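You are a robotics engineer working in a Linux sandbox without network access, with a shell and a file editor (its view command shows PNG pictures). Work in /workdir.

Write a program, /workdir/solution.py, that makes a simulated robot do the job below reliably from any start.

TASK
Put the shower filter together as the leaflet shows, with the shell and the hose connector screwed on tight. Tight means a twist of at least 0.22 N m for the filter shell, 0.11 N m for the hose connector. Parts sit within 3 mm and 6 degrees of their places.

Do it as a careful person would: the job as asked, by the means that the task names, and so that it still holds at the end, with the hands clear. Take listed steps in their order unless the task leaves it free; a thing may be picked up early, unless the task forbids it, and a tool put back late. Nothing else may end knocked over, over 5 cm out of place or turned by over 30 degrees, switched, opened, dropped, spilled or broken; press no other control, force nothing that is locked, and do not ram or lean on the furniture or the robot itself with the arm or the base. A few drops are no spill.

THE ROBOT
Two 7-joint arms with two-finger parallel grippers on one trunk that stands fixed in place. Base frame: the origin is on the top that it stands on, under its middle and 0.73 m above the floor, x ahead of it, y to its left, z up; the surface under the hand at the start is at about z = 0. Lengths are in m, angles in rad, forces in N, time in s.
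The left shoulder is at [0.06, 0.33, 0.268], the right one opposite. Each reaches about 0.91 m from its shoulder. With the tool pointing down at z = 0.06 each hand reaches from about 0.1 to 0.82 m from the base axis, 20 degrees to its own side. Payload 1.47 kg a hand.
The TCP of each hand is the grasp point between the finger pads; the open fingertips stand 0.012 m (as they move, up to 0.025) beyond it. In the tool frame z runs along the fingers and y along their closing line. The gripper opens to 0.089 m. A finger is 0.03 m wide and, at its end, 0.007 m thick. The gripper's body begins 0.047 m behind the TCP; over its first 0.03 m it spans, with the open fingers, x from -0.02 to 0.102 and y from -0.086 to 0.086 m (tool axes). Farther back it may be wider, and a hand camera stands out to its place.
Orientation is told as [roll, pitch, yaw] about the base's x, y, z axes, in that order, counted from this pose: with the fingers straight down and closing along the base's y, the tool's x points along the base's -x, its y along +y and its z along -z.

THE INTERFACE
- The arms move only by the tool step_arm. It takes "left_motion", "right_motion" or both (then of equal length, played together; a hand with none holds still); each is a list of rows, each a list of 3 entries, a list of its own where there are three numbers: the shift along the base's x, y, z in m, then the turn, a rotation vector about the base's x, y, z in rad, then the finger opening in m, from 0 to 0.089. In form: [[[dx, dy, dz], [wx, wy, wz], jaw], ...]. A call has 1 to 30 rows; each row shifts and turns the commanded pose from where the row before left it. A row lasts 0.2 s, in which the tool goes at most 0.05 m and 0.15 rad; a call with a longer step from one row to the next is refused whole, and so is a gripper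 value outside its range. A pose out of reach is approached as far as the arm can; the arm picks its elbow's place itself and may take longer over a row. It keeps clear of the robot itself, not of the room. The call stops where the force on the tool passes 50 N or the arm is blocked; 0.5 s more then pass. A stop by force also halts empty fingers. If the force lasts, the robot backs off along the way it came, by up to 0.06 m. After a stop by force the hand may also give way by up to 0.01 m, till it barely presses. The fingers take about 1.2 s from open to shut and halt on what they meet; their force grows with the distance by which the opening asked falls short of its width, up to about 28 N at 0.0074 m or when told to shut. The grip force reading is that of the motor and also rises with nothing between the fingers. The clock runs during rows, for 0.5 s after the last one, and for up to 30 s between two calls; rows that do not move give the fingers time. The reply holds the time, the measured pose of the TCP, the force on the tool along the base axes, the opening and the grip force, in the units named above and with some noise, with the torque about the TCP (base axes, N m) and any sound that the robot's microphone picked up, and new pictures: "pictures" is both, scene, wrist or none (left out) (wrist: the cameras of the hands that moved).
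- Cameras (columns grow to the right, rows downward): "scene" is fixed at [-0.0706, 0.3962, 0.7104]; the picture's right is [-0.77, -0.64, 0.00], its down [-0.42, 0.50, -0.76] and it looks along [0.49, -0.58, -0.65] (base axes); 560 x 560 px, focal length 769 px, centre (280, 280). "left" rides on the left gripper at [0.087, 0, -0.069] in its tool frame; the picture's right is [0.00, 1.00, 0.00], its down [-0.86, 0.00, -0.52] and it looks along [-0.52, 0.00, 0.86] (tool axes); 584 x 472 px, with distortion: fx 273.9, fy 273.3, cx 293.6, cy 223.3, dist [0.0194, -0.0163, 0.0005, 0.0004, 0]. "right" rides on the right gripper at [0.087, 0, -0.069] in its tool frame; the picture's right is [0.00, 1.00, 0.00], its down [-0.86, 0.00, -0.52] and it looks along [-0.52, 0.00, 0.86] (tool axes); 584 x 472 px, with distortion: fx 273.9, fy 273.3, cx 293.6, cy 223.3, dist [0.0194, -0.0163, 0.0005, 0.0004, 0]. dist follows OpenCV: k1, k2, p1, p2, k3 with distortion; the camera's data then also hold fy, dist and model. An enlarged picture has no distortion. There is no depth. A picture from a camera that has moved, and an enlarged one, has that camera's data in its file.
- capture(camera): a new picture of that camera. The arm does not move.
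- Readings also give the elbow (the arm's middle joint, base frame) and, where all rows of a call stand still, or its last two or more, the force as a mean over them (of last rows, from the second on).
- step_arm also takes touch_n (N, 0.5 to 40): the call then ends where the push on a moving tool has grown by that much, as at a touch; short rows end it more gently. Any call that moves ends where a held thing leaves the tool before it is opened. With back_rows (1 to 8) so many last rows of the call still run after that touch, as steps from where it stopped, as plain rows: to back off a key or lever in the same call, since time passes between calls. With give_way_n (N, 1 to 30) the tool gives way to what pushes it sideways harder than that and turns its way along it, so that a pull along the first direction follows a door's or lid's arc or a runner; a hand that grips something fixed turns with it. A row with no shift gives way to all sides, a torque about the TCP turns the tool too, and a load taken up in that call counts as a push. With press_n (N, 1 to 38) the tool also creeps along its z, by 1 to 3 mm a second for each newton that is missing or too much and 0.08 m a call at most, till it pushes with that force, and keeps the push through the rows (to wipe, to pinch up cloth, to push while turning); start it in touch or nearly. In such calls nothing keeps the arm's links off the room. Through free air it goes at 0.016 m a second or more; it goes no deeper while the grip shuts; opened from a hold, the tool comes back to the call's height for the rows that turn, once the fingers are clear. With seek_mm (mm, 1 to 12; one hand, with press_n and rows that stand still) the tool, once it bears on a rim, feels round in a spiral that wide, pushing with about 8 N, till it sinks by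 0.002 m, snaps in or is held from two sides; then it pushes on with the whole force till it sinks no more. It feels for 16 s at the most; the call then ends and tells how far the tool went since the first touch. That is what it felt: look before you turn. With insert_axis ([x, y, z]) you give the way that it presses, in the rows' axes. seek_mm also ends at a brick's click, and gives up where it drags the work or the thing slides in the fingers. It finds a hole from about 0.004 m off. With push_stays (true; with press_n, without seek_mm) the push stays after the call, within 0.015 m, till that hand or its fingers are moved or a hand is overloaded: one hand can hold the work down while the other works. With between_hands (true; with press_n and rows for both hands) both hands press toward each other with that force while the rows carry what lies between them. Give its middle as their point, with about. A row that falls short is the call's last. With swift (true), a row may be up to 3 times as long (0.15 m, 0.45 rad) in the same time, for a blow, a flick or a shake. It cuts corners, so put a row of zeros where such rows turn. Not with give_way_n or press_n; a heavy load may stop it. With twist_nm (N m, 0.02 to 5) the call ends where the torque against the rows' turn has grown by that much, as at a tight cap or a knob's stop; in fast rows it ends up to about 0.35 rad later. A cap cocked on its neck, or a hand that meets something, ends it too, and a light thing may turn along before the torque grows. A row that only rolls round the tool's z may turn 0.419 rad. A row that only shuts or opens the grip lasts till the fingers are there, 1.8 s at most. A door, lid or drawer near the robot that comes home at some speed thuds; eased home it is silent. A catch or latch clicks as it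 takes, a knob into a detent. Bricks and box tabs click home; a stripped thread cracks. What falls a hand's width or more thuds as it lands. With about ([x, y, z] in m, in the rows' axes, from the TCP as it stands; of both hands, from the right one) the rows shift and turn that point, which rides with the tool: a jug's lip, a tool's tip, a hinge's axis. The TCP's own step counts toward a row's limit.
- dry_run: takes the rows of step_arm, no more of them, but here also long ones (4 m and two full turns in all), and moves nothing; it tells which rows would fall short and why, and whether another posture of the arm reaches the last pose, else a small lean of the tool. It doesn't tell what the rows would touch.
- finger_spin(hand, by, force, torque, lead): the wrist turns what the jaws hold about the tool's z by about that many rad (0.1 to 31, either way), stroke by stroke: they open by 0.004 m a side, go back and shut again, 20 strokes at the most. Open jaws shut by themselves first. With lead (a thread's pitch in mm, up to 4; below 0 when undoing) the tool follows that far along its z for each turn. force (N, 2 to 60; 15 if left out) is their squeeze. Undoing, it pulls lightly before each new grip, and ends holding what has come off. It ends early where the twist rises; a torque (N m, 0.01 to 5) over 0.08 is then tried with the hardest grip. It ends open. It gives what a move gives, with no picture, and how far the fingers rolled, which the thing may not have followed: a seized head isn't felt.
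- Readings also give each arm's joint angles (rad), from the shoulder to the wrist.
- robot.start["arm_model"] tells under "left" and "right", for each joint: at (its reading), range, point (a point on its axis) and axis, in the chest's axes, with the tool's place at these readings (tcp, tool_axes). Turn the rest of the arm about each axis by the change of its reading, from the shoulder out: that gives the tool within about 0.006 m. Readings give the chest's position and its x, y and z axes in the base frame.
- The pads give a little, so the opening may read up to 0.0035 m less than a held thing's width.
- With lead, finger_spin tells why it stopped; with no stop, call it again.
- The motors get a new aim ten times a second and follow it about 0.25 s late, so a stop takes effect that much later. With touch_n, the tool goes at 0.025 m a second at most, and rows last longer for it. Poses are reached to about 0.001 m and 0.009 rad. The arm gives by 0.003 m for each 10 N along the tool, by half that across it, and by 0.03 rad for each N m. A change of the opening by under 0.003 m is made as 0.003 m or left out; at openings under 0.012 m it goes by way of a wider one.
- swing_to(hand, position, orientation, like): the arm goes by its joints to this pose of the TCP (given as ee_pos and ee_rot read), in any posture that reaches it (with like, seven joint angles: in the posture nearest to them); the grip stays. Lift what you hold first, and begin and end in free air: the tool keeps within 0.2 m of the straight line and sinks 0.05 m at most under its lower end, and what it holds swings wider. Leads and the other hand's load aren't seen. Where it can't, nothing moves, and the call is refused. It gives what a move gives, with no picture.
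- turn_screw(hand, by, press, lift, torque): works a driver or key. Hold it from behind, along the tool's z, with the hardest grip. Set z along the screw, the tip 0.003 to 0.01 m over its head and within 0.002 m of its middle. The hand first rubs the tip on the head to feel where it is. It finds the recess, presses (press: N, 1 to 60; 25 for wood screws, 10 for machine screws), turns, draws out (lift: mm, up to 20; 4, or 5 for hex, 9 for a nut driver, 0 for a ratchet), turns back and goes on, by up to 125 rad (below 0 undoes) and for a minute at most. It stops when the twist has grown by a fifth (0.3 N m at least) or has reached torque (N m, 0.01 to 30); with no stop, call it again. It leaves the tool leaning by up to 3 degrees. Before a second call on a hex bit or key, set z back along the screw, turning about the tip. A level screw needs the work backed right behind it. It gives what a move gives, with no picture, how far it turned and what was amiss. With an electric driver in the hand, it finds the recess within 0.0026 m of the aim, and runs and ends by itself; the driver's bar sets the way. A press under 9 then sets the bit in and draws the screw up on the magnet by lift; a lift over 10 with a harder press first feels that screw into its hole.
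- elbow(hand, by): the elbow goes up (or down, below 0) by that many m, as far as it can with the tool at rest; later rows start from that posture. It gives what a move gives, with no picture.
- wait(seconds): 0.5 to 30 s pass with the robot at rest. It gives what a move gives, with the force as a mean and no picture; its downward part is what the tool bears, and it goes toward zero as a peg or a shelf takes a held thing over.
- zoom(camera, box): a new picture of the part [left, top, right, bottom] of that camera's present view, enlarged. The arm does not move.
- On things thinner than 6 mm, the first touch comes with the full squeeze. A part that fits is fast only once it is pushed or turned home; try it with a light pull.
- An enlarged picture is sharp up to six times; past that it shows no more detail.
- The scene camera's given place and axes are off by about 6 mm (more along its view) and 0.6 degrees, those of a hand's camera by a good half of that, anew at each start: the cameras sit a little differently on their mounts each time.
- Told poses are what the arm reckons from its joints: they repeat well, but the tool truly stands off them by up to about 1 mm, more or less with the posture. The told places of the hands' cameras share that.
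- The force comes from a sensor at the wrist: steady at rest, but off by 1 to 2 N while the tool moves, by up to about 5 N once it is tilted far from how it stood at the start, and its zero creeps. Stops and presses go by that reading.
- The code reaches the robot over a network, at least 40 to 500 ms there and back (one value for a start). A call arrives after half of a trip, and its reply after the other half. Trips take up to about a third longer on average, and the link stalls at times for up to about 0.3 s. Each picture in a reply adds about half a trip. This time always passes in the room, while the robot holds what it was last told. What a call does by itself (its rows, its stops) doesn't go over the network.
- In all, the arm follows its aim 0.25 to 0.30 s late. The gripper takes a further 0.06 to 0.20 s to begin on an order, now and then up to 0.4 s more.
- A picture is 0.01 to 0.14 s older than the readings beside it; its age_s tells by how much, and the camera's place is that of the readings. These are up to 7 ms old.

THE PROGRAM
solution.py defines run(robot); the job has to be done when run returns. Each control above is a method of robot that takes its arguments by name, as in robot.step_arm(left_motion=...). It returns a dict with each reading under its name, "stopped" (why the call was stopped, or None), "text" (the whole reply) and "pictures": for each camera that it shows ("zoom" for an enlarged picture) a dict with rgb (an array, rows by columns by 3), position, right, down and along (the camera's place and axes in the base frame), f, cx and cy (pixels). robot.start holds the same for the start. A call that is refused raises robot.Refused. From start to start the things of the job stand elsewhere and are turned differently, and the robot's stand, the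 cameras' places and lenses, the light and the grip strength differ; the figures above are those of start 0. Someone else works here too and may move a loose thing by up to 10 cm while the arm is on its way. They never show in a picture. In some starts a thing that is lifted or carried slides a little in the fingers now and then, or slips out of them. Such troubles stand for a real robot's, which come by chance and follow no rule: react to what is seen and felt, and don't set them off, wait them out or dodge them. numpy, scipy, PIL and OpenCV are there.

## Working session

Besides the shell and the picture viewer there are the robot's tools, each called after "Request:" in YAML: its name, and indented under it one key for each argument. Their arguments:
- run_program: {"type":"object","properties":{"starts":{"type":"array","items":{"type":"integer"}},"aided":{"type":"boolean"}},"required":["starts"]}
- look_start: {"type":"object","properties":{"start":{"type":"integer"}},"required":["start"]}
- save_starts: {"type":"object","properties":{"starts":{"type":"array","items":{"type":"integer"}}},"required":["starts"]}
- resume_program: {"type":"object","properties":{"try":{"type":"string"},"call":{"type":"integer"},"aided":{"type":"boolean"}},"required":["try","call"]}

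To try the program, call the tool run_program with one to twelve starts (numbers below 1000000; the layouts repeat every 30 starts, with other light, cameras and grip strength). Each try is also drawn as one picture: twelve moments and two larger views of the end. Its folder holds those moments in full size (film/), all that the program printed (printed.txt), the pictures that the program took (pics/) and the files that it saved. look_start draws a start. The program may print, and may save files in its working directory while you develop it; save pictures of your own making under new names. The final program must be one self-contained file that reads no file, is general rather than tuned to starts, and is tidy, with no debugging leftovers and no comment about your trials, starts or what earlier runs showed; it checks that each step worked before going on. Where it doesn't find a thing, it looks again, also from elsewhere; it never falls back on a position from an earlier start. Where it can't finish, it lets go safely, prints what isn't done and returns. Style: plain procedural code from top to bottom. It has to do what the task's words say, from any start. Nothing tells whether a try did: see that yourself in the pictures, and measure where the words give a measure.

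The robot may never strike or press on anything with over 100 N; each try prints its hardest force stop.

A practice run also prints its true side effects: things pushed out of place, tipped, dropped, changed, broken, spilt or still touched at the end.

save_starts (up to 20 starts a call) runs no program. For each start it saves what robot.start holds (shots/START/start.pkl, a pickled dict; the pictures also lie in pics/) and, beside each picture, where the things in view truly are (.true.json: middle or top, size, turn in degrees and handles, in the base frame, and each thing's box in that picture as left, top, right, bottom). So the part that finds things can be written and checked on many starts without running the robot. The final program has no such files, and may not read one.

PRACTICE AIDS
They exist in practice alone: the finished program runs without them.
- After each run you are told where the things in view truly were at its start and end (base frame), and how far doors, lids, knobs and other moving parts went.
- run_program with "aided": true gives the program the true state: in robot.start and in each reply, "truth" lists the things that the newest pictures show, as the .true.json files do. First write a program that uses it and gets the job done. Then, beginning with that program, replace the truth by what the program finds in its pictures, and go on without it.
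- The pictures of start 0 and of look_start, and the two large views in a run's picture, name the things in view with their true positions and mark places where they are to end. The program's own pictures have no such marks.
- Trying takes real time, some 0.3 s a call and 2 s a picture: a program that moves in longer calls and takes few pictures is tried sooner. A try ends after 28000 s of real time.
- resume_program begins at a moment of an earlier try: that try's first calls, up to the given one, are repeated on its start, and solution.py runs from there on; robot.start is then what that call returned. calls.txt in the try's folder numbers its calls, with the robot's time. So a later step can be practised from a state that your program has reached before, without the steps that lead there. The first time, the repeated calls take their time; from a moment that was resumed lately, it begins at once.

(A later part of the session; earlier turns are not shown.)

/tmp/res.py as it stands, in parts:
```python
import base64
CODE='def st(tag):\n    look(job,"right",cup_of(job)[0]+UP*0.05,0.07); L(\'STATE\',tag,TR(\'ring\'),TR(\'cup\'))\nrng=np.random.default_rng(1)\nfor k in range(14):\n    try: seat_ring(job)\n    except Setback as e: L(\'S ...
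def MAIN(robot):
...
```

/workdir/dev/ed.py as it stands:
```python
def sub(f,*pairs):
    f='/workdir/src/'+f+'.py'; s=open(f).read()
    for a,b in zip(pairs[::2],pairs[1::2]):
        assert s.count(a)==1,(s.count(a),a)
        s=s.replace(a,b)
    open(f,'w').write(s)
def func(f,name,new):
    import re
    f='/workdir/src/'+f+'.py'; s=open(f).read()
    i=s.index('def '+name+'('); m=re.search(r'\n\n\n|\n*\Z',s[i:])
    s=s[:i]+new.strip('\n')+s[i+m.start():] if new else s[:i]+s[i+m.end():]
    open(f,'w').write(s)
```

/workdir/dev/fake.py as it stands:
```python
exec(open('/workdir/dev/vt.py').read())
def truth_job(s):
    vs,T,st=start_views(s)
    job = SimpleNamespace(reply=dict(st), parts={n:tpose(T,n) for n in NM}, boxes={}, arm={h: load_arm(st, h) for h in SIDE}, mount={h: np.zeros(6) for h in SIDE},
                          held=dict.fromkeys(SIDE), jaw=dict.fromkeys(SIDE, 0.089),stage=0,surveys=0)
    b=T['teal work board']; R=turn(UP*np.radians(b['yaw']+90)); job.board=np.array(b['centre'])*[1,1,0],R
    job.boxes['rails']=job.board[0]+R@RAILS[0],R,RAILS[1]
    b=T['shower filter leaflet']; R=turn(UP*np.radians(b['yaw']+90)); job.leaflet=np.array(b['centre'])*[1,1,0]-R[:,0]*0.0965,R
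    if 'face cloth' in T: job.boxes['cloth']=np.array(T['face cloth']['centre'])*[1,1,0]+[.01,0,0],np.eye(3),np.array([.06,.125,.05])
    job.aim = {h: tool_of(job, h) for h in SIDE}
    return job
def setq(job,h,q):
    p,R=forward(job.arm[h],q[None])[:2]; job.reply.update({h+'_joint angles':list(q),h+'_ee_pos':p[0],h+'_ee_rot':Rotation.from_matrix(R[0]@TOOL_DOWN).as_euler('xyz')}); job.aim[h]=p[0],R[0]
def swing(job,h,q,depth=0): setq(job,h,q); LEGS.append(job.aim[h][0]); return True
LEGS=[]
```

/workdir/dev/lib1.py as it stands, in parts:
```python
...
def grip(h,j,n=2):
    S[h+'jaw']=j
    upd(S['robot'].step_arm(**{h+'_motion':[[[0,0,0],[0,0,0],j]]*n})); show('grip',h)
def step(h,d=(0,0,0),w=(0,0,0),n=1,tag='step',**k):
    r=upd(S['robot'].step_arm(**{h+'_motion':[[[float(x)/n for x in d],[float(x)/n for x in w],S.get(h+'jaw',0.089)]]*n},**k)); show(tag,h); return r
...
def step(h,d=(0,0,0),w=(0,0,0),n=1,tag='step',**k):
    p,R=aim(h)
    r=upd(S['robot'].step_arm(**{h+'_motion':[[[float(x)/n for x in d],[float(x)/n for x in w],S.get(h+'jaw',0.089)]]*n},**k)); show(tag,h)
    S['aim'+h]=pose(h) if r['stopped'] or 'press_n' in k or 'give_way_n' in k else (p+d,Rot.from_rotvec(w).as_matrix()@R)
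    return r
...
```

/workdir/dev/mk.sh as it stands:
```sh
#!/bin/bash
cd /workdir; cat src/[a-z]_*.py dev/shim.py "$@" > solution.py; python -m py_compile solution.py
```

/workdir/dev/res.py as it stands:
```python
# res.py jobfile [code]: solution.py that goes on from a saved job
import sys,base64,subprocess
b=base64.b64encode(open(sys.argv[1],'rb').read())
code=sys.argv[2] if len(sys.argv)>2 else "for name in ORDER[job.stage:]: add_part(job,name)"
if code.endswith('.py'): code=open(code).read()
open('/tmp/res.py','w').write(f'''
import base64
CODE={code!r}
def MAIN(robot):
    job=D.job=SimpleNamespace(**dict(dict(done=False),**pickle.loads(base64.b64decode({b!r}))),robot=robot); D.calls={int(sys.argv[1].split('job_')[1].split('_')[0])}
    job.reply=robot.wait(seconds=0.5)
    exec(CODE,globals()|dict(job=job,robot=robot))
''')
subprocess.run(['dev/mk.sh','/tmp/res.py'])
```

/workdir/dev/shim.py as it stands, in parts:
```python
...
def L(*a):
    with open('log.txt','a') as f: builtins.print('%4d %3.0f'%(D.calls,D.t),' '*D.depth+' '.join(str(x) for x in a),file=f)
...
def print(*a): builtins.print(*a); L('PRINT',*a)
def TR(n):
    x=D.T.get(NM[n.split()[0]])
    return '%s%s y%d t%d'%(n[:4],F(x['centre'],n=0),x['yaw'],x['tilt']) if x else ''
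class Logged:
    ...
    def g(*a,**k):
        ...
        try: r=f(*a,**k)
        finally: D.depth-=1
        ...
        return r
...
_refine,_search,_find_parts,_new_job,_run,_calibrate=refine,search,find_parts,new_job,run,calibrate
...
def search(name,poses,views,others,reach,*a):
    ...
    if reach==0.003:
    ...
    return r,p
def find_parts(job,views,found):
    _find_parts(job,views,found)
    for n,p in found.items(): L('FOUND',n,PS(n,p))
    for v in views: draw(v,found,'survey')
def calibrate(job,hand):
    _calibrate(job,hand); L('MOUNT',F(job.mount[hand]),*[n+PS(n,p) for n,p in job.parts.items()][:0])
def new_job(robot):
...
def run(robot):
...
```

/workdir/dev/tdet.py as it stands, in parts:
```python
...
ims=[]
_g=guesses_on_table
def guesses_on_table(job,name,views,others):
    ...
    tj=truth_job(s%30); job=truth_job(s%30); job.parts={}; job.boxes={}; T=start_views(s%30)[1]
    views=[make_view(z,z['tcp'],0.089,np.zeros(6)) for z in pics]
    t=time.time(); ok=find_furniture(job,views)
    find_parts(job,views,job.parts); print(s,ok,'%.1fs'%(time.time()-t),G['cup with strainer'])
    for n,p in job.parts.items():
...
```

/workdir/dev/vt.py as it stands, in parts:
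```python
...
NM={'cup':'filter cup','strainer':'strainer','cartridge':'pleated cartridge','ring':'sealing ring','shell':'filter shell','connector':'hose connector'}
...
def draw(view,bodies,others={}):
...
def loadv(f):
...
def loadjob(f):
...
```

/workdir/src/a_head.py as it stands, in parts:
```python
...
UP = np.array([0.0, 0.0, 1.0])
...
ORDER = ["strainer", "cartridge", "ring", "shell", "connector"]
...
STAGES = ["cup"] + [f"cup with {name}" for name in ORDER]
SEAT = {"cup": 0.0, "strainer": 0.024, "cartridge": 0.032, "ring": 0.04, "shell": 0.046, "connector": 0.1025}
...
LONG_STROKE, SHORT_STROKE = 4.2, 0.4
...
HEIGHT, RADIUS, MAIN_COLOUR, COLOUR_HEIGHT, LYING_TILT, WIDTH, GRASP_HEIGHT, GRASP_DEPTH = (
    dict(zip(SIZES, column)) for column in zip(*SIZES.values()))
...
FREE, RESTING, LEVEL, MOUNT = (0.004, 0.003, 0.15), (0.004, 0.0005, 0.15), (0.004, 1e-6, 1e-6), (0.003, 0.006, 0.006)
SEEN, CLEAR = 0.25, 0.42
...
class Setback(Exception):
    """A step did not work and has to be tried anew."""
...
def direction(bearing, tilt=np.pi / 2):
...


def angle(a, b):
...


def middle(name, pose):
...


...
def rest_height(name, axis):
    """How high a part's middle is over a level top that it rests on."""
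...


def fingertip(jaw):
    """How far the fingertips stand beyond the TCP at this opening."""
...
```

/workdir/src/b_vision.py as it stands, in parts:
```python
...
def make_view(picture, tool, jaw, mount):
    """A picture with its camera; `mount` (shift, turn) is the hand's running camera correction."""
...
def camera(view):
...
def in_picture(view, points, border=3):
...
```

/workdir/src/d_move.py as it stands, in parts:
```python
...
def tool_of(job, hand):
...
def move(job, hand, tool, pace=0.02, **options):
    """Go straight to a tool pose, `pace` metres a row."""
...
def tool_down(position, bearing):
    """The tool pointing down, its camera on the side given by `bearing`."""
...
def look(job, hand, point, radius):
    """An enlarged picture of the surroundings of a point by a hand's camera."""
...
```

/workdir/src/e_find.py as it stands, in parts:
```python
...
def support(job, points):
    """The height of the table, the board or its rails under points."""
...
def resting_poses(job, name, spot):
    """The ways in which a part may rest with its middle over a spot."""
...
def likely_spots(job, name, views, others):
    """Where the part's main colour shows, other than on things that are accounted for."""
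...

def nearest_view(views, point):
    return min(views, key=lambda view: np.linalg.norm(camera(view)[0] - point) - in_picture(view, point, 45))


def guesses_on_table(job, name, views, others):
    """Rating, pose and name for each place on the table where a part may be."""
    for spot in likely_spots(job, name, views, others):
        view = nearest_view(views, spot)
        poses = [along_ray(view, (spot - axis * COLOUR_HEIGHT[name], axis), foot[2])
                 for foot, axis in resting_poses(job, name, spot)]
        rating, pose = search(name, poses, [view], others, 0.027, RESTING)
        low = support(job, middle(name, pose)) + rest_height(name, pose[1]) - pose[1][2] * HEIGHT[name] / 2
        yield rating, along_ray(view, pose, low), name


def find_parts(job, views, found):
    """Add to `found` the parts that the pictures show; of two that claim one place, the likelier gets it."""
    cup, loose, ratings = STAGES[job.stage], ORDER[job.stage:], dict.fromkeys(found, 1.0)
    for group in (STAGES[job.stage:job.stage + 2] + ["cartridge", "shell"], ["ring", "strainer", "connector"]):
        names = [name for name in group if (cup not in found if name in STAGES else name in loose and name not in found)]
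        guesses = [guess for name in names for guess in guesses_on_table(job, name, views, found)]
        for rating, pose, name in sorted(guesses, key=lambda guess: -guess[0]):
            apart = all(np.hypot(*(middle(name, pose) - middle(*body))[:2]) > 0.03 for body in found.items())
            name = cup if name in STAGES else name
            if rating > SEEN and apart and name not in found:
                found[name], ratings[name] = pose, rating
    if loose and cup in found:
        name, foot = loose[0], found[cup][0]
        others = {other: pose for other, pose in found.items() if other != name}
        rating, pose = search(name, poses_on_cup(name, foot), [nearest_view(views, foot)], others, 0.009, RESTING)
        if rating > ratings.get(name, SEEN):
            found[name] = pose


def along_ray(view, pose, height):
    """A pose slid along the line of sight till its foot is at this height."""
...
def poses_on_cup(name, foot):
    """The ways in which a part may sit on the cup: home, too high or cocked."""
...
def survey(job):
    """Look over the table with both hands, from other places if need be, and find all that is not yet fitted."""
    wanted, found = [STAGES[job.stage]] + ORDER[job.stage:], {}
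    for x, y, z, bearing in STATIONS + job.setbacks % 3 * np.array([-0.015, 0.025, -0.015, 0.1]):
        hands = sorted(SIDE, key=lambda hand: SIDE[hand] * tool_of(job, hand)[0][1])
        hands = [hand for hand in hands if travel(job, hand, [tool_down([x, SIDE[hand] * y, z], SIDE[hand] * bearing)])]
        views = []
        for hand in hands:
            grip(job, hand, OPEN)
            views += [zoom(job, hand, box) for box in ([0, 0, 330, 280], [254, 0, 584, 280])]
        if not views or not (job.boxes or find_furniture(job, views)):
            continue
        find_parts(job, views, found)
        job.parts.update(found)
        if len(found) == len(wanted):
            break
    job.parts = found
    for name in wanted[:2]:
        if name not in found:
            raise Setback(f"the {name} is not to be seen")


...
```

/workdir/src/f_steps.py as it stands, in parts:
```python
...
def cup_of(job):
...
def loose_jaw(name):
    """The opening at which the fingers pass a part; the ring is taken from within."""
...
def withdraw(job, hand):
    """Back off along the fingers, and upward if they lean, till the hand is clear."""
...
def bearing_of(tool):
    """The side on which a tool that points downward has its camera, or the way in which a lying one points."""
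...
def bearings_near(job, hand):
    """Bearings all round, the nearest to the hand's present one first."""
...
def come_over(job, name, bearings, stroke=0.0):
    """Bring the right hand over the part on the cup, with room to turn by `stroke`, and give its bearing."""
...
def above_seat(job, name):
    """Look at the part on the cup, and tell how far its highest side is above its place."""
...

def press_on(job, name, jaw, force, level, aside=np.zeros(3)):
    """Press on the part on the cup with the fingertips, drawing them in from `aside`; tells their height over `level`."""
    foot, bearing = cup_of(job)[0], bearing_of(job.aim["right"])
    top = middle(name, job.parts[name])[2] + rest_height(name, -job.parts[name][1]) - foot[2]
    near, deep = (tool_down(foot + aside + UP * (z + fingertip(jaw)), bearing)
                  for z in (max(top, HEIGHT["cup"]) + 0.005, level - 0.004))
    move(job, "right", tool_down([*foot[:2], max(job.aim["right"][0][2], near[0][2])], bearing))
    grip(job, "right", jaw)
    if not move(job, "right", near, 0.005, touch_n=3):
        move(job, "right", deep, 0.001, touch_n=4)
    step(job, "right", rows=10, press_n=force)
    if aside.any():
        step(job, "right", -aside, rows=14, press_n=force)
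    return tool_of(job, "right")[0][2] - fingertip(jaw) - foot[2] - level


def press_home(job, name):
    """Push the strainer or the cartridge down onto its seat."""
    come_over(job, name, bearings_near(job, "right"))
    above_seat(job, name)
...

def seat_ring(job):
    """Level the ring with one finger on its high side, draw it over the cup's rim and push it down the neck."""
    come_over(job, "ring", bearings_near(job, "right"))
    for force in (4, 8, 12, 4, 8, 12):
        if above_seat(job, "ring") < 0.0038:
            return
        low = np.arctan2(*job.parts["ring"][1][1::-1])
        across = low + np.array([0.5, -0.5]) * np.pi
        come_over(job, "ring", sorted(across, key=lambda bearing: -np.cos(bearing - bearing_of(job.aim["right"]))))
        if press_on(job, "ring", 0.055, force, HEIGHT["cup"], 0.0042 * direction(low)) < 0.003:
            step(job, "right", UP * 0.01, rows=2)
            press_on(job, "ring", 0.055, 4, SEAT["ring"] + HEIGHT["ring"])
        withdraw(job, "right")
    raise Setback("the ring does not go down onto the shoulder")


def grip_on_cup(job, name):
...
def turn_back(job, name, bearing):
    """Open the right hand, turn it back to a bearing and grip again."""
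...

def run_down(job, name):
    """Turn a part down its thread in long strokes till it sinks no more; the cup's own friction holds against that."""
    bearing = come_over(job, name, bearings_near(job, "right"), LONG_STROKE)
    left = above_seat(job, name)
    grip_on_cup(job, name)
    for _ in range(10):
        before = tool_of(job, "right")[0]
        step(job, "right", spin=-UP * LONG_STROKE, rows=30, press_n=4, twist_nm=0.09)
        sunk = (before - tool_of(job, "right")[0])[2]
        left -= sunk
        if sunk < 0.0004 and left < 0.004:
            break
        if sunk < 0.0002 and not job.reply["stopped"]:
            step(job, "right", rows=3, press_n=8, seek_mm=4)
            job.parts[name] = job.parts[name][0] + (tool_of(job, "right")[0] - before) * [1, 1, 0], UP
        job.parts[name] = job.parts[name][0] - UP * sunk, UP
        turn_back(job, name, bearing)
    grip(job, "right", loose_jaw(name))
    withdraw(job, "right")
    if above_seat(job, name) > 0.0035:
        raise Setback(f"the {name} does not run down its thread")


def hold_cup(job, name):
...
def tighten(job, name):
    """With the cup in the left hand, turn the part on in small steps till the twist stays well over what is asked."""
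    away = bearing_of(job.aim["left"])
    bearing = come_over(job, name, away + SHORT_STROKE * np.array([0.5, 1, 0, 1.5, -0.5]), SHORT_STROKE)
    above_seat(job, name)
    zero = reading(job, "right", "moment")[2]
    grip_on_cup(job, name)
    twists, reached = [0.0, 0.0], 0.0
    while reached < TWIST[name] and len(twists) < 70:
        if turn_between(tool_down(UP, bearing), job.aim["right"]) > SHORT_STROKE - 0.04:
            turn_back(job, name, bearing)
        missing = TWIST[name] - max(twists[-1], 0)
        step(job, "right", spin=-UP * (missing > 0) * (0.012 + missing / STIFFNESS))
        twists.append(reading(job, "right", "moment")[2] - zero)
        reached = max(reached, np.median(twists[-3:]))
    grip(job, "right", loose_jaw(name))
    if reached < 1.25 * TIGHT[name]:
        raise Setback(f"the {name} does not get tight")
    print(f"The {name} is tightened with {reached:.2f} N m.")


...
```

```bash
cd /workdir && cat > /tmp/e.py <<'EOF'
exec(open('dev/ed.py').read())
func('f_steps','press_on','''
def press_on(job, name, jaw, force, level, aside=np.zeros(3)):
    """Press on the part on the cup with the fingertips, drawing them in from `aside`; tells their height over `level`."""
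    foot, bearing = cup_of(job)[0], bearing_of(job.aim["right"])
    top = middle(name, job.parts[name])[2] + rest_height(name, -job.parts[name][1]) - foot[2]
    near, deep = (tool_down(foot + aside + UP * (z + fingertip(jaw)), bearing)
                  for z in (max(top, HEIGHT["cup"]) + 0.005, level - 0.004))
    move(job, "right", tool_down([*foot[:2], max(job.aim["right"][0][2], near[0][2])], bearing))
    grip(job, "right", jaw)
    if not move(job, "right", near, 0.005, touch_n=3):
        move(job, "right", deep, 0.001, touch_n=4)
    step(job, "right", rows=10, press_n=force)
    if aside.any():
        step(job, "right", -aside, rows=12, press_n=force)
    height = tool_of(job, "right")[0][2] - fingertip(jaw) - foot[2] - level
    if name == "ring":
        grip(job, "right", 0.07)  # fingers that have slid down its sides would lift the cup by it
    return height
''')
func('f_steps','seat_ring','''
def seat_ring(job):
    """Level the ring with one finger on its high side, draw it over the cup's rim and push it down the neck."""
    come_over(job, "ring", bearings_near(job, "right"))
    above_seat(job, "ring")
    for force in (8, 12, 5, 12, 8, 15):
        low = np.arctan2(*job.parts["ring"][1][1::-1])
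        across = low + np.array([0.5, -0.5]) * np.pi
        come_over(job, "ring", sorted(across, key=lambda bearing: -np.cos(bearing - bearing_of(job.aim["right"]))))
        on_neck = press_on(job, "ring", 0.051, force, HEIGHT["cup"], 0.0025 * direction(low)) < 0.003
        home = on_neck and press_on(job, "ring", 0.055, 4, SEAT["ring"] + HEIGHT["ring"]) < 0.002
        withdraw(job, "right")
        if above_seat(job, "ring") < 0.0038 and home:
            return
    raise Setback("the ring does not go down onto the shoulder")
''')
func('f_steps','run_down','''
def run_down(job, name):
    """Turn a part down its thread in long strokes till it sinks no more; the cup's own friction holds against that."""
    bearing = come_over(job, name, bearings_near(job, "right"), LONG_STROKE)
    left, sunk = above_seat(job, name), []
    grip_on_cup(job, name)
    for _ in range(10):
        before = tool_of(job, "right")[0]
        stopped = step(job, "right", spin=-UP * LONG_STROKE, rows=30, press_n=4, twist_nm=0.09)
        sunk.append((before - tool_of(job, "right")[0])[2])
        still = sunk[-1] < 0.0004 and (stopped or len(sunk) > 1 and sum(sunk[-2:]) < 0.0008)
        if still and left - sum(sunk) < 0.004:
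            break
        if sunk[-1] < 0.0002 and not stopped and left - sum(sunk) >= 0.004:
            step(job, "right", rows=3, press_n=8, seek_mm=4)
            job.parts[name] = job.parts[name][0] + (tool_of(job, "right")[0] - before) * [1, 1, 0], UP
        job.parts[name] = job.parts[name][0] - UP * sunk[-1], UP
        turn_back(job, name, bearing)
    grip(job, "right", loose_jaw(name))
    withdraw(job, "right")
    if above_seat(job, name) > 0.0035:
        raise Setback(f"the {name} does not run down its thread")
''')
sub('f_steps','len(twists) < 70','len(twists) < 90')
EOF
python /tmp/e.py
cat > dev/ringtest.py <<'EOF'
def st(tag):
    look(job,"right",cup_of(job)[0]+UP*0.05,0.07); L('STATE',tag,TR('ring'),TR('cup'))
rng=np.random.default_rng(2)
for k in range(14):
    try: seat_ring(job)
    except Setback as e: L('STATE fail',e); continue
    st('seated')
    foot=cup_of(job)[0]; b=bearing_of(job.aim['right'])
    grip(job,'right',0.07)
    move(job,'right',tool_down(foot+UP*(0.0405+fingertip(0.057)),b),0.005,touch_n=3)
    grip(job,'right',0.057)
    step(job,'right',UP*rng.uniform(0.036,0.046),rows=10)
    step(job,'right',direction(rng.uniform(0,6.3))*rng.uniform(1,4.0)/1000,rows=2)
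    grip(job,'right',0.072); withdraw(job,'right'); st('dropped')
EOF
python dev/res.py runs/034_start1/job_126_seat_ring.pkl dev/ringtest.py; grep -h "press=4 twist" runs/034_start{0,5,14,12}/log.txt | grep shel | sed 's/  */ /g; s/\] \[[-0-9. ]*\] F/] F/' | cut -c1-200
```

```text
 196 363 .step_ r press=4 twist=0.09 [271.0 2.4 105.1] F[1.2 0.6 3.5] M[0.09 0.05 0.02] w59.2 g27 shel[271 3 96] y55 t0 cup[271 3 38] y75 t0
 201 384 .step_ r press=4 twist=0.09 [271.6 2.1 104.2] F[2.3 -0.2 4.2] M[-0.05 0.01 0.03] w58.4 g28 shel[271 2 94] y174 t0 cup[271 2 38] y63 t0
 206 405 .step_ r press=4 twist=0.09 [271.0 2.4 102.8] F[1.5 -0.2 4.7] M[0.02 0.07 0.01] w59.2 g27 shel[272 3 92] y-67 t1 cup[272 4 38] y33 t1
 211 424 .step_ r press=4 twist=0.09 [271.8 2.0 100.7] F[0.7 -1.4 2.5] M[0.05 -0.09 -0.03] w59.2 g27 shel[270 1 91] y53 t0 cup[270 1 38] y-12 t0
 216 446 .step_ r press=4 twist=0.09 [270.6 1.9 100.4] F[3.1 -0.4 1.6] M[-0.08 -0.12 0.04] w58.4 g27 shel[271 2 91] y173 t0 cup[272 3 38] y110 t0
 209 366 .step_ r press=4 twist=0.09 [323.9 36.9 105.4] F[0.5 0.1 3.2] M[-0.08 0.09 0.02] w59.2 g21 shel[324 37 96] y-112 t0 cup[324 37 38] y68 t0
 214 384 .step_ r press=4 twist=0.09 [323.9 36.0 103.5] F[3.1 0.9 3.9] M[-0.03 -0.16 0.02] w59.2 g21 shel[323 36 94] y7 t1 cup[323 36 38] y67 t1
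 219 406 .step_ r press=4 twist=0.09 [323.1 36.7 101.9] F[-1.0 -0.9 3.0] M[0.14 0.09 0.01] w58.9 g22 shel[323 37 92] y127 t0 cup[323 37 38] y46 t0
 224 424 .step_ r press=4 twist=0.09 [321.7 36.7 101.1] F[1.2 -0.6 0.5] M[-0.02 0.09 -0.04] w58.9 g22 shel[321 37 91] y-66 t0 cup[321 37 38] y10 t0 stopped in row 25 (right hand): the torque grew by t
 229 443 .step_ r press=4 twist=0.09 [323.3 36.7 100.6] F[0.5 0.4 4.6] M[0.07 0.04 0.04] w59.2 g22 shel[323 38 90] y53 t0 cup[323 38 38] y131 t0
 185 329 .step_ r press=4 twist=0.09 [326.3 -36.2 104.5] F[-0.3 0.5 3.8] M[0.02 -0.07 0.00] w59.3 g27 shel[326 -37 96] y-104 t0 cup[326 -37 38] y-40 t0
 190 348 .step_ r press=4 twist=0.09 [326.4 -36.6 103.2] F[1.8 -1.3 3.8] M[-0.05 -0.17 0.01] w59.3 g27 shel[325 -38 94] y15 t1 cup[326 -37 38] y-65 t1
 195 369 .step_ r press=4 twist=0.09 [325.4 -35.7 102.7] F[1.3 1.1 2.7] M[-0.13 -0.21 0.01] w58.5 g26 shel[325 -37 93] y136 t1 cup[326 -36 38] y-106 t1
 200 389 .step_ r press=4 twist=0.09 [326.4 -38.4 99.4] F[-0.7 1.5 0.3] M[0.02 -0.04 -0.03] w59.3 g27 shel[325 -40 91] y-93 t0 cup[325 -40 38] y-118 t0 stopped in row 30 (right hand): the torque grew 
 205 402 .step_ r press=4 twist=0.09 [325.6 -34.3 99.4] F[0.3 -1.0 0.5] M[-0.07 -0.04 -0.01] w58.5 g27 shel[323 -36 91] y-132 t0 cup[323 -36 38] y-157 t0 stopped in row 7 (right hand): the torque grew
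 172 314 .step_ r press=4 twist=0.09 [318.2 52.2 105.8] F[1.0 1.1 3.5] M[-0.06 0.01 0.02] w59.2 g27 shel[319 52 96] y-164 t0 cup[319 52 38] y1 t0
 177 332 .step_ r press=4 twist=0.09 [317.9 51.1 103.6] F[2.1 -1.0 5.0] M[-0.21 -0.01 0.05] w59.2 g28 shel[316 51 94] y-45 t1 cup[317 51 38] y1 t1
 182 354 .step_ r press=4 twist=0.09 [317.7 51.8 101.2] F[0.9 1.8 3.8] M[0.00 -0.01 0.03] w58.9 g27 shel[318 52 92] y75 t1 cup[318 52 38] y-15 t1
 187 373 .step_ r press=4 twist=0.09 [315.9 51.9 99.4] F[-1.6 -0.9 4.3] M[-0.07 0.12 0.07] w58.9 g27 shel[315 52 90] y-166 t0 cup[314 52 38] y-75 t0
 192 387 .step_ r press=4 twist=0.09 [320.9 51.6 98.6] F[-1.0 1.3 0.4] M[-0.01 0.12 -0.02] w59.2 g27 shel[320 51 91] y165 t1 cup[321 51 38] y-104 t1 stopped in row 5 (right hand): the torque grew by t
 197 396 .step_ r press=4 twist=0.09 [315.8 53.7 100.1] F[0.0 -0.5 0.8] M[-0.04 -0.10 -0.01] w58.9 g27 shel[317 54 91] y121 t1 cup[317 54 38] y-148 t1 stopped in row 7 (right hand): the torque grew by
```

Request:
resume_program:
  try: "034_start1"
  call: 126
  aided: true

```text
start 1: the program ran to its end; ended at 1333 s after 641 calls; force stops 0; side effects: none; picture: runs/041_start1/film.png
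truly, at the start (base frame, m): filter cup middle [0.286, -0.003, 0.038], turned 12.0 degrees; strainer middle [0.137, 0.036, 0.035], turned -12.0 degrees; pleated cartridge middle [0.322, 0.176, 0.039], turned -94.0 degrees; sealing ring middle [0.203, -0.106, 0.02], turned -94.0 degrees; filter shell middle [0.362, -0.111, 0.045], turned 50.0 degrees; hose connector middle [0.357, 0.102, 0.028], turned 127.0 degrees; shower filter leaflet middle [0.551, 0.086, 0.133], turned -91.0 degrees; teal work board middle [0.267, 0.015, 0.009], turned -94.0 degrees; face cloth middle [0.412, 0.543, 0.018], its own corners [[0.47, 0.545, 0.003], [0.446, 0.441, 0.018], [0.392, 0.421, 0.029], [0.469, 0.659, 0.003]], 29% lying open
truly, at the end (base frame, m): filter cup middle [0.295, 0.007, 0.038], turned 15.0 degrees; pleated cartridge middle [0.295, 0.006, 0.071], turned -93.0 degrees; sealing ring middle [0.296, 0.005, 0.063], turned -106.0 degrees; filter shell middle [0.363, -0.11, 0.045], turned 50.0 degrees; hose connector middle [0.357, 0.103, 0.028], turned 128.0 degrees; teal work board middle [0.267, 0.016, 0.009], turned -94.0 degrees; shower filter leaflet middle [0.551, 0.086, 0.133], turned -91.0 degrees; face cloth middle [0.412, 0.543, 0.018], its own corners [[0.47, 0.545, 0.003], [0.446, 0.441, 0.018], [0.392, 0.421, 0.029], [0.469, 0.659, 0.003]], 29% lying open
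```

```bash
cd /workdir && d=$(ls -d runs/*_start1 | tail -1); echo $d; grep "STATE\|press=\|Trace" $d/log.txt | sed 's/  */ /g; s/\.step_ r //; s/\] \[[-0-9. ]*\] F/] F/; s/M\[[^]]*\]//; s/ y-\?[0-9]*//g' | cut -c1-120
```

```text
runs/041_start1
 142 238 press=8 [286.5 -2.4 87.1] F[1.8 -1.1 7.5]  w52.0 g3 ring[287 -1 53] t0 cup[287 -2 38] t0
 143 242 press=8 [287.5 -0.8 87.9] F[-0.1 -0.9 5.8]  w49.6 g0 ring[289 0 54] t3 cup[288 -1 39] t3
 149 256 press=4 [286.9 -1.5 77.8] F[-1.3 -1.8 4.6]  w55.2 g1 ring[287 -1 53] t0 cup[287 -1 38] t0
 157 265 STATE seated ring[287 -1 53] t0 cup[287 -1 38] t0
 165 278 STATE dropped ring[287 1 64] t21 cup[287 -1 38] t0
 180 307 press=8 [286.0 1.0 93.9] F[-1.4 -1.8 8.2]  w51.6 g2 ring[287 1 69] t1 cup[287 -1 38] t0
 181 311 press=8 [287.3 -1.5 93.5] F[-2.1 -1.5 6.3]  w51.6 g2 ring[287 2 68] t2 cup[288 -1 38] t0
 194 333 press=12 [287.3 1.2 87.3] F[-2.1 -2.9 10.6]  w53.2 g7 ring[288 -1 62] t12 cup[288 -1 38] t0
 195 336 press=12 [287.6 1.1 87.3] F[-2.7 -0.3 12.7]  w53.2 g7 ring[289 -1 62] t12 cup[288 -1 38] t0
 201 350 press=4 [286.8 0.0 84.1] F[-0.2 1.4 3.0]  w56.0 g2 ring[288 -1 61] t11 cup[288 -1 38] t0
 214 375 press=5 [290.4 -2.0 88.3] F[-1.0 -2.1 4.7]  w51.2 g1 ring[287 -1 53] t0 cup[288 -1 38] t0
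 215 378 press=5 [288.2 -1.0 87.8] F[-0.7 -1.7 4.2]  w51.2 g1 ring[287 0 53] t0 cup[288 0 38] t0
 221 392 press=4 [289.2 -1.4 77.9] F[-0.2 -0.2 3.8]  w54.8 g2 ring[287 0 53] t0 cup[288 -1 38] t0
 229 400 STATE seated ring[287 0 53] t0 cup[288 -1 38] t0
 237 414 STATE dropped ring[287 -2 63] t20 cup[288 -1 38] t0
 249 437 press=8 [287.9 -1.7 90.0] F[-0.4 1.1 6.9]  w52.0 g2 ring[288 -1 60] t11 cup[288 -1 38] t0
 250 441 press=8 [288.5 0.4 88.0] F[-1.7 -2.2 12.1]  w48.0 g5 ring[290 2 54] t3 cup[289 1 39] t3
 256 455 press=4 [288.6 -0.3 77.6] F[-0.9 -1.5 4.2]  w55.2 g1 ring[289 0 53] t0 cup[289 0 38] t0
 267 468 STATE seated ring[289 0 53] t0 cup[289 0 38] t0
 275 482 STATE dropped ring[290 0 62] t19 cup[289 0 38] t0
 287 502 press=8 [290.8 1.1 88.9] F[-0.2 -0.1 3.4]  w51.6 g1 ring[289 0 59] t10 cup[289 0 38] t0
 288 506 press=8 [288.7 0.9 87.3] F[-0.8 -2.4 7.8]  w52.0 g2 ring[289 -1 53] t0 cup[289 0 38] t0
 294 520 press=4 [288.7 0.3 77.4] F[-0.6 -1.0 4.3]  w56.0 g2 ring[289 0 53] t0 cup[289 0 38] t0
 302 529 STATE seated ring[289 -1 53] t0 cup[289 0 38] t0
 310 542 STATE dropped ring[289 0 62] t16 cup[289 0 38] t0
 322 561 press=8 [289.1 -1.5 93.4] F[0.8 -3.1 7.5]  w51.6 g2 ring[289 1 62] t15 cup[290 0 38] t0
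 323 564 press=8 [291.2 -2.2 90.0] F[0.3 -0.1 4.0]  w51.2 g2 ring[289 0 60] t11 cup[289 0 38] t0
 329 577 press=4 [289.9 -2.7 77.8] F[-0.4 -1.1 3.8]  w55.2 g1 ring[290 1 53] t0 cup[289 1 38] t0
 337 585 STATE seated ring[290 1 53] t0 cup[289 1 38] t0
 345 598 STATE dropped ring[289 0 61] t15 cup[289 1 38] t0
 357 619 press=8 [289.2 -2.3 86.7] F[-1.6 2.0 7.7]  w52.4 g2 ring[289 0 53] t0 cup[290 1 38] t0
 358 623 press=8 [290.0 -0.9 88.5] F[-1.5 -0.9 10.4]  w46.7 g4 ring[290 1 53] t2 cup[290 1 38] t2
 364 634 press=4 [289.1 -2.3 80.2] F[0.6 1.9 0.9]  w55.2 g1 ring[289 -1 53] t1 cup[290 0 38] t1
 377 656 press=12 [291.6 0.1 87.5] F[-2.4 -3.0 12.8]  w52.8 g4 ring[289 -1 53] t0 cup[290 -1 38] t0
 378 660 press=12 [289.4 -0.5 86.9] F[-1.0 -3.4 12.3]  w52.0 g8 ring[290 -1 53] t0 cup[290 -1 38] t0
 384 672 press=4 [289.4 -1.2 77.3] F[-0.9 -1.4 4.2]  w55.2 g2 ring[290 -1 53] t0 cup[290 0 38] t0
 392 681 STATE seated ring[290 -1 53] t0 cup[290 0 38] t0
 400 695 STATE dropped ring[289 0 53] t0 cup[290 0 38] t0
 412 719 press=8 [290.6 -1.4 87.4] F[-2.4 0.1 7.8]  w52.4 g2 ring[289 0 53] t0 cup[290 0 38] t0
 413 723 press=8 [291.1 0.9 88.4] F[-0.3 -0.5 9.3]  w46.7 g4 ring[288 3 53] t2 cup[289 2 39] t2
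 419 736 press=4 [289.4 0.4 77.6] F[0.4 0.0 3.7]  w55.2 g0 ring[289 2 53] t0 cup[290 1 38] t0
 427 744 STATE seated ring[289 2 53] t0 cup[290 1 38] t0
 435 758 STATE dropped ring[290 2 61] t15 cup[290 1 38] t0
 447 777 press=8 [290.4 3.6 88.0] F[-0.6 -1.3 7.2]  w51.6 g2 ring[290 1 53] t0 cup[290 2 38] t0
 448 780 press=8 [290.6 1.7 87.1] F[-1.2 -0.8 8.4]  w51.6 g4 ring[290 1 53] t0 cup[290 2 38] t0
 454 794 press=4 [290.4 1.4 77.3] F[-0.2 -0.6 3.9]  w55.5 g1 ring[290 1 53] t0 cup[290 2 38] t0
 462 802 STATE seated ring[290 1 53] t0 cup[290 2 38] t0
 470 816 STATE dropped ring[290 2 53] t0 cup[290 2 38] t0
 482 835 press=8 [291.1 4.3 87.9] F[-0.9 -1.3 6.7]  w52.0 g2 ring[290 2 53] t0 cup[291 2 38] t0
 483 838 press=8 [291.4 2.3 87.0] F[-0.4 -2.3 7.8]  w52.4 g3 ring[290 2 53] t0 cup[291 2 38] t0
 489 850 press=4 [291.5 2.6 77.2] F[0.4 -0.2 4.6]  w55.2 g1 ring[290 4 53] t1 cup[291 3 38] t1
 497 859 STATE seated ring[290 3 53] t0 cup[291 2 38] t0
 505 872 STATE dropped ring[290 3 53] t0 cup[291 2 38] t0
 517 896 press=8 [290.9 1.9 82.5] F[-0.3 -1.6 8.8]  w52.4 g17 ring[290 2 53] t0 cup[291 2 38] t0
 518 899 press=8 [291.2 2.1 82.6] F[-2.1 -1.5 7.8]  w52.4 g17 ring[290 3 53] t0 cup[291 2 38] t0
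 524 912 press=4 [291.8 1.8 77.4] F[-0.5 -0.2 5.3]  w55.2 g2 ring[290 3 53] t0 cup[291 2 38] t0
 532 920 STATE seated ring[290 3 53] t0 cup[291 2 38] t0
 540 934 STATE dropped ring[290 2 53] t0 cup[291 2 38] t0
 552 954 press=8 [292.9 1.3 88.0] F[-1.8 -0.6 7.1]  w51.6 g2 ring[290 2 53] t0 cup[291 2 38] t0
 553 957 press=8 [291.8 2.6 86.9] F[-1.7 -1.5 8.0]  w52.4 g3 ring[290 2 53] t0 cup[291 2 38] t0
 559 970 press=4 [290.2 2.8 77.7] F[0.1 0.7 3.2]  w54.8 g0 ring[290 2 53] t0 cup[291 2 38] t0
 567 978 STATE seated ring[290 2 53] t0 cup[291 2 38] t0
 575 992 STATE dropped ring[294 1 63] t21 cup[291 2 38] t0
 586 1010 press=8 [294.8 1.3 93.9] F[-1.2 -1.8 8.2]  w52.0 g2 ring[297 1 69] t1 cup[291 3 38] t0
 587 1013 press=8 [293.0 2.6 93.3] F[0.2 -0.9 6.9]  w52.0 g3 ring[297 1 68] t2 cup[291 3 38] t0
 600 1036 press=12 [294.1 3.5 87.7] F[-3.0 -2.9 11.1]  w52.0 g3 ring[297 1 66] t13 cup[292 3 38] t0
 601 1039 press=12 [293.4 4.1 88.0] F[0.0 -0.4 1.6]  w51.2 g1 ring[297 1 66] t15 cup[292 3 38] t0 stopped in row 7 (righ
 607 1052 press=4 [292.3 2.9 77.4] F[0.7 0.3 4.0]  w55.2 g1 ring[295 3 64] t24 cup[292 3 38] t0
 620 1073 press=5 [294.1 3.3 93.8] F[-0.6 -0.1 3.9]  w51.6 g1 ring[296 3 69] t1 cup[292 4 38] t0
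 621 1076 press=5 [290.9 3.0 90.1] F[0.3 0.5 -0.3]  w51.2 g0 ring[296 3 63] t22 cup[292 4 38] t0
 627 1090 press=4 [293.3 3.8 77.0] F[0.7 -0.4 4.3]  w55.5 g1 ring[296 4 64] t24 cup[292 4 38] t0
 640 1112 press=12 [293.9 4.5 87.7] F[-3.1 -3.8 11.9]  w51.2 g3 ring[297 3 66] t13 cup[292 4 38] t1
 641 1115 press=12 [292.8 4.9 87.0] F[-1.8 -2.2 10.9]  w51.6 g5 ring[298 3 66] t14 cup[293 4 38] t0
 647 1130 press=4 [293.1 4.3 77.3] F[0.1 -1.1 3.9]  w55.2 g1 ring[296 5 65] t26 cup[293 4 38] t1
 660 1151 press=8 [294.3 5.0 93.4] F[-1.6 -1.3 7.9]  w52.0 g2 ring[294 5 68] t1 cup[293 4 38] t0
 661 1154 press=8 [292.6 5.1 92.6] F[-1.5 -1.2 7.6]  w52.0 g3 ring[294 5 67] t1 cup[293 5 38] t0
 674 1176 press=15 [295.0 8.2 87.8] F[-2.3 -3.2 14.7]  w52.8 g5 ring[293 4 53] t0 cup[293 5 38] t0
 675 1179 press=15 [293.6 6.0 87.9] F[-2.4 -3.3 17.8]  w48.8 g6 ring[293 5 53] t0 cup[293 5 38] t0
 681 1192 press=4 [293.8 5.1 77.8] F[0.2 -0.2 4.2]  w55.2 g1 ring[293 5 53] t0 cup[293 5 38] t0
 689 1201 STATE seated ring[293 5 53] t0 cup[293 5 38] t0
 697 1215 STATE dropped ring[293 4 62] t17 cup[293 5 38] t0
 709 1235 press=8 [293.1 4.8 86.9] F[2.3 -0.1 6.5]  w51.6 g2 ring[294 6 53] t0 cup[293 5 38] t0
 710 1239 press=8 [294.2 7.4 87.8] F[0.3 -1.6 9.8]  w48.8 g5 ring[295 8 54] t4 cup[295 7 39] t4
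 716 1252 press=4 [294.5 5.4 77.7] F[0.0 -0.1 3.8]  w55.2 g0 ring[294 6 53] t0 cup[294 5 38] t0
 724 1261 STATE seated ring[294 6 53] t0 cup[294 5 38] t0
 732 1275 STATE dropped ring[292 5 62] t19 cup[294 5 38] t0
 744 1294 press=8 [293.2 5.6 86.9] F[2.7 -2.1 7.4]  w52.4 g2 ring[294 5 53] t0 cup[294 6 38] t0
 745 1297 press=8 [294.4 6.7 86.5] F[0.3 1.1 5.9]  w51.6 g2 ring[295 6 53] t0 cup[295 6 38] t0
 751 1311 press=4 [293.8 4.8 77.6] F[0.3 -0.7 3.7]  w55.2 g1 ring[295 6 53] t0 cup[295 7 38] t0
 759 1319 STATE seated ring[295 6 53] t0 cup[295 7 38] t0
 767 1333 STATE dropped ring[296 5 63] t20 cup[295 7 38] t0
```

```bash
cd /workdir && cat > /tmp/e.py <<'EOF'
exec(open('dev/ed.py').read())
func('e_find','nearest_view','''
def best_views(views, point):
    """For each camera, the picture that has a point best in view; the nearest comes first."""
    ranked = sorted(views, key=lambda view: np.linalg.norm(camera(view)[0] - point) - in_picture(view, point, 45))
    return ranked[:1] + [view for view in ranked if view["mount"] is not ranked[0]["mount"] and in_picture(view, point, 45)][:1]
''')
func('e_find','guesses_on_table','''
def guesses_on_table(job, name, views, others):
    """Rating, pose and name for each place on the table where a part may be; a doubtful one gets a second opinion."""
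    for spot in likely_spots(job, name, views, others):
        for view in best_views(views, spot):
            poses = [along_ray(view, (spot - axis * COLOUR_HEIGHT[name], axis), foot[2])
                     for foot, axis in resting_poses(job, name, spot)]
            rating, pose = search(name, poses, [view], others, 0.027, RESTING)
            low = support(job, middle(name, pose)) + rest_height(name, pose[1]) - pose[1][2] * HEIGHT[name] / 2
            yield rating, along_ray(view, pose, low), name
            if rating < 0.6 * SEEN or (rating > CLEAR and angle(pose[1], UP) < 0.1):
                break
''')
func('e_find','find_parts','''
def find_parts(job, views, guesses):
    """The likeliest pose of each part, from earlier guesses and those of these pictures; a place goes to one part only."""
    cup, loose, found, ratings = STAGES[job.stage], ORDER[job.stage:], {}, {}
    for group in (STAGES[job.stage:job.stage + 2] + ["cartridge", "shell"], ["ring", "strainer", "connector"]):
        names = [name for name in group if name in STAGES + loose]
        guesses += [guess for name in names for guess in guesses_on_table(job, name, views, found)]
        for rating, pose, name in sorted(guesses, key=lambda guess: -guess[0]):
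            part = cup if name in STAGES else name
            if name in names and part not in found and rating > SEEN and all(
                    np.hypot(*(middle(name, pose) - middle(*body))[:2]) > 0.03 for body in found.items()):
                found[part], ratings[part] = pose, rating
    if loose and cup in found:
        name, foot = loose[0], found[cup][0]
        others = {other: pose for other, pose in found.items() if other != name}
        guesses += [(*search(name, poses_on_cup(name, foot), [view], others, 0.009, RESTING), "on the cup")
                    for view in best_views(views, foot)]
        rating, pose, _ = max(guesses, key=lambda guess: guess[0] - (guess[2] != "on the cup"))
        if rating > ratings.get(name, SEEN):
            found[name] = pose
    return found
''')
sub('e_find','wanted, found = [STAGES[job.stage]] + ORDER[job.stage:], {}','wanted, found, guesses = [STAGES[job.stage]] + ORDER[job.stage:], {}, []',
 '        find_parts(job, views, found)\n','        found = find_parts(job, views, guesses)\n')
s=open('dev/shim.py').read()
s=s.replace('''def find_parts(job,views,found):
    _find_parts(job,views,found)''','''def find_parts(job,views,guesses):
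    found=_find_parts(job,views,guesses)''').replace('''draw(v,found,'survey')
''','''draw(v,found,'survey')
    return found
''')
open('dev/shim.py','w').write(s)
s=open('dev/tdet.py').read()
s=s.replace("find_parts(job,views,job.parts)","job.parts=find_parts(job,views,[])").replace("views=[make_view(z,z['tcp'],0.089,np.zeros(6)) for z in pics]","M={}; views=[make_view(z,z['tcp'],0.089,M.setdefault(z['tcp'][0][1]>0,np.zeros(6))) for z in pics]")
open('dev/tdet.py','w').write(s)
EOF
python /tmp/e.py; dev/mk.sh
cat > dev/tsurvey.py <<'EOF'
# tsurvey.py run...: redo every survey station of runs offline and compare with the truth
exec(open('dev/vt.py').read())
import re,os
for d in sys.argv[1:]:
    groups={}
    for f in sorted(glob.glob(d+'/v*survey.pkl'),key=lambda f:int(f.split('_')[-2])): groups.setdefault(int(os.path.basename(f)[1:5]),[]).append(f)
    jobs=sorted((int(f.split('job_')[1].split('_')[0]),f) for f in glob.glob(d+'/job_*.pkl'))
    for c,fs in groups.items():
        job=loadjob([f for n,f in jobs if n>=c][0]); M={}
        views=[loadv(f) for f in fs]
        for v in views: v['mount']=M.setdefault(v['tool'][0][1]>0,v['mount'])
        G=[]; t=time.process_time(); found=find_parts(job,views,G); T=views[-1]['truth']; out=[]
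        for n in [STAGES[job.stage]]+ORDER[job.stage:]:
            b=n.split()[0]
            if n not in found: out.append(n+' MISSING'); continue
            if NM[b] not in T: continue
            e=np.linalg.norm(middle(b,found[n])-T[NM[b]]['centre'])*1000; tl=np.degrees(angle(found[n][1],UP))
            r=[g[0] for g in G if g[1] is found[n]][0]
            if e>9 or abs(tl-T[NM[b]]['tilt'])>12: out.append('%s r%.2f e%.0f t%.0f/%d'%(n,r,e,tl,T[NM[b]]['tilt']))
        print(d[5:],c,'stage',job.stage,'%.0fs'%(time.process_time()-t),'; '.join(out),flush=True)
EOF
export OMP_NUM_THREADS=1; (timeout 560 python dev/tsurvey.py runs/034_start12 runs/034_start0 runs/034_start1 > /tmp/o1 2>&1 &); timeout 560 python dev/tsurvey.py runs/034_start{5,14,15,16,17} runs/033_start{3,4,6,7,8,9,10,11,13} > /tmp/o2 2>&1; sleep 5; cat /tmp/o1 /tmp/o2
```

```text
034_start12 12 stage 0 12s cup r0.76 e5 t15/0
034_start12 418 stage 4 10s 
034_start12 426 stage 4 9s 
034_start12 434 stage 4 10s 
034_start12 442 stage 4 11s 
034_start12 454 stage 4 11s 
034_start12 462 stage 4 11s 
034_start12 470 stage 4 11s 
034_start12 478 stage 4 11s 
034_start12 490 stage 4 13s 
034_start12 498 stage 4 11s 
034_start12 506 stage 4 8s 
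034_start12 514 stage 4 10s 
034_start12 526 stage 4 10s cup with shell r0.69 e10 t1/0; connector r0.56 e11 t3/0
034_start12 534 stage 4 10s connector r0.61 e10 t5/0
034_start12 542 stage 4 9s 
034_start12 550 stage 4 12s 
034_start12 562 stage 4 13s cup with shell r0.70 e11 t1/0; connector r0.59 e13 t2/0
034_start12 570 stage 4 12s 
034_start12 578 stage 4 12s 
034_start12 586 stage 4 11s 
034_start0 12 stage 0 17s 
034_start0 267 stage 4 13s 
034_start0 424 stage 5 8s 
034_start1 12 stage 0 15s 
034_start1 206 stage 2 17s 
034_start1 290 stage 2 17s 
034_start1 371 stage 3 16s 
034_start1 598 stage 5 8s 
034_start5 12 stage 0 13s 
034_start5 102 stage 1 13s 
034_start5 386 stage 5 5s 
034_start14 12 stage 0 14s 
034_start14 342 stage 5 5s 
034_start15 12 stage 0 13s strainer r0.46 e10 t1/0
034_start15 383 stage 5 6s 
034_start16 12 stage 0 15s cup r0.77 e8 t22/0
034_start16 86 stage 1 13s 
034_start16 214 stage 2 14s 
034_start16 492 stage 4 11s 
034_start16 567 stage 5 4s 
034_start17 12 stage 0 13s strainer r0.55 e12 t23/24; ring r0.75 e10 t1/0
034_start17 220 stage 3 12s 
034_start17 414 stage 5 5s 
033_start3 12 stage 0 13s 
033_start3 415 stage 5 6s 
033_start4 12 stage 0 17s 
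033_start4 56 stage 0 17s 
033_start4 399 stage 5 3s 
033_start6 12 stage 0 15s 
033_start6 251 stage 4 11s 
033_start6 363 stage 5 5s 
033_start7 12 stage 0 15s 
033_start7 255 stage 4 15s 
033_start7 368 stage 5 7s 
033_start8 12 stage 0 16s 
033_start8 43 stage 0 14s cup r0.79 e7 t21/0
033_start8 94 stage 1 12s 
033_start8 383 stage 5 2s 
033_start9 12 stage 0 16s 
033_start9 346 stage 5 6s 
033_start10 12 stage 0 16s 
033_start10 354 stage 5 6s 
033_start11 12 stage 0 16s connector MISSING
033_start11 20 stage 0 16s 
033_start11 427 stage 5 7s 
033_start13 12 stage 0 16s 
033_start13 86 stage 1 15s 
033_start13 111 stage 1 15s 
033_start13 134 stage 1 14s 
033_start13 167 stage 1 14s 
033_start13 456 stage 5 4s 
```

```bash
cd /workdir && dev/mk.sh
```

```text
(no output)
```

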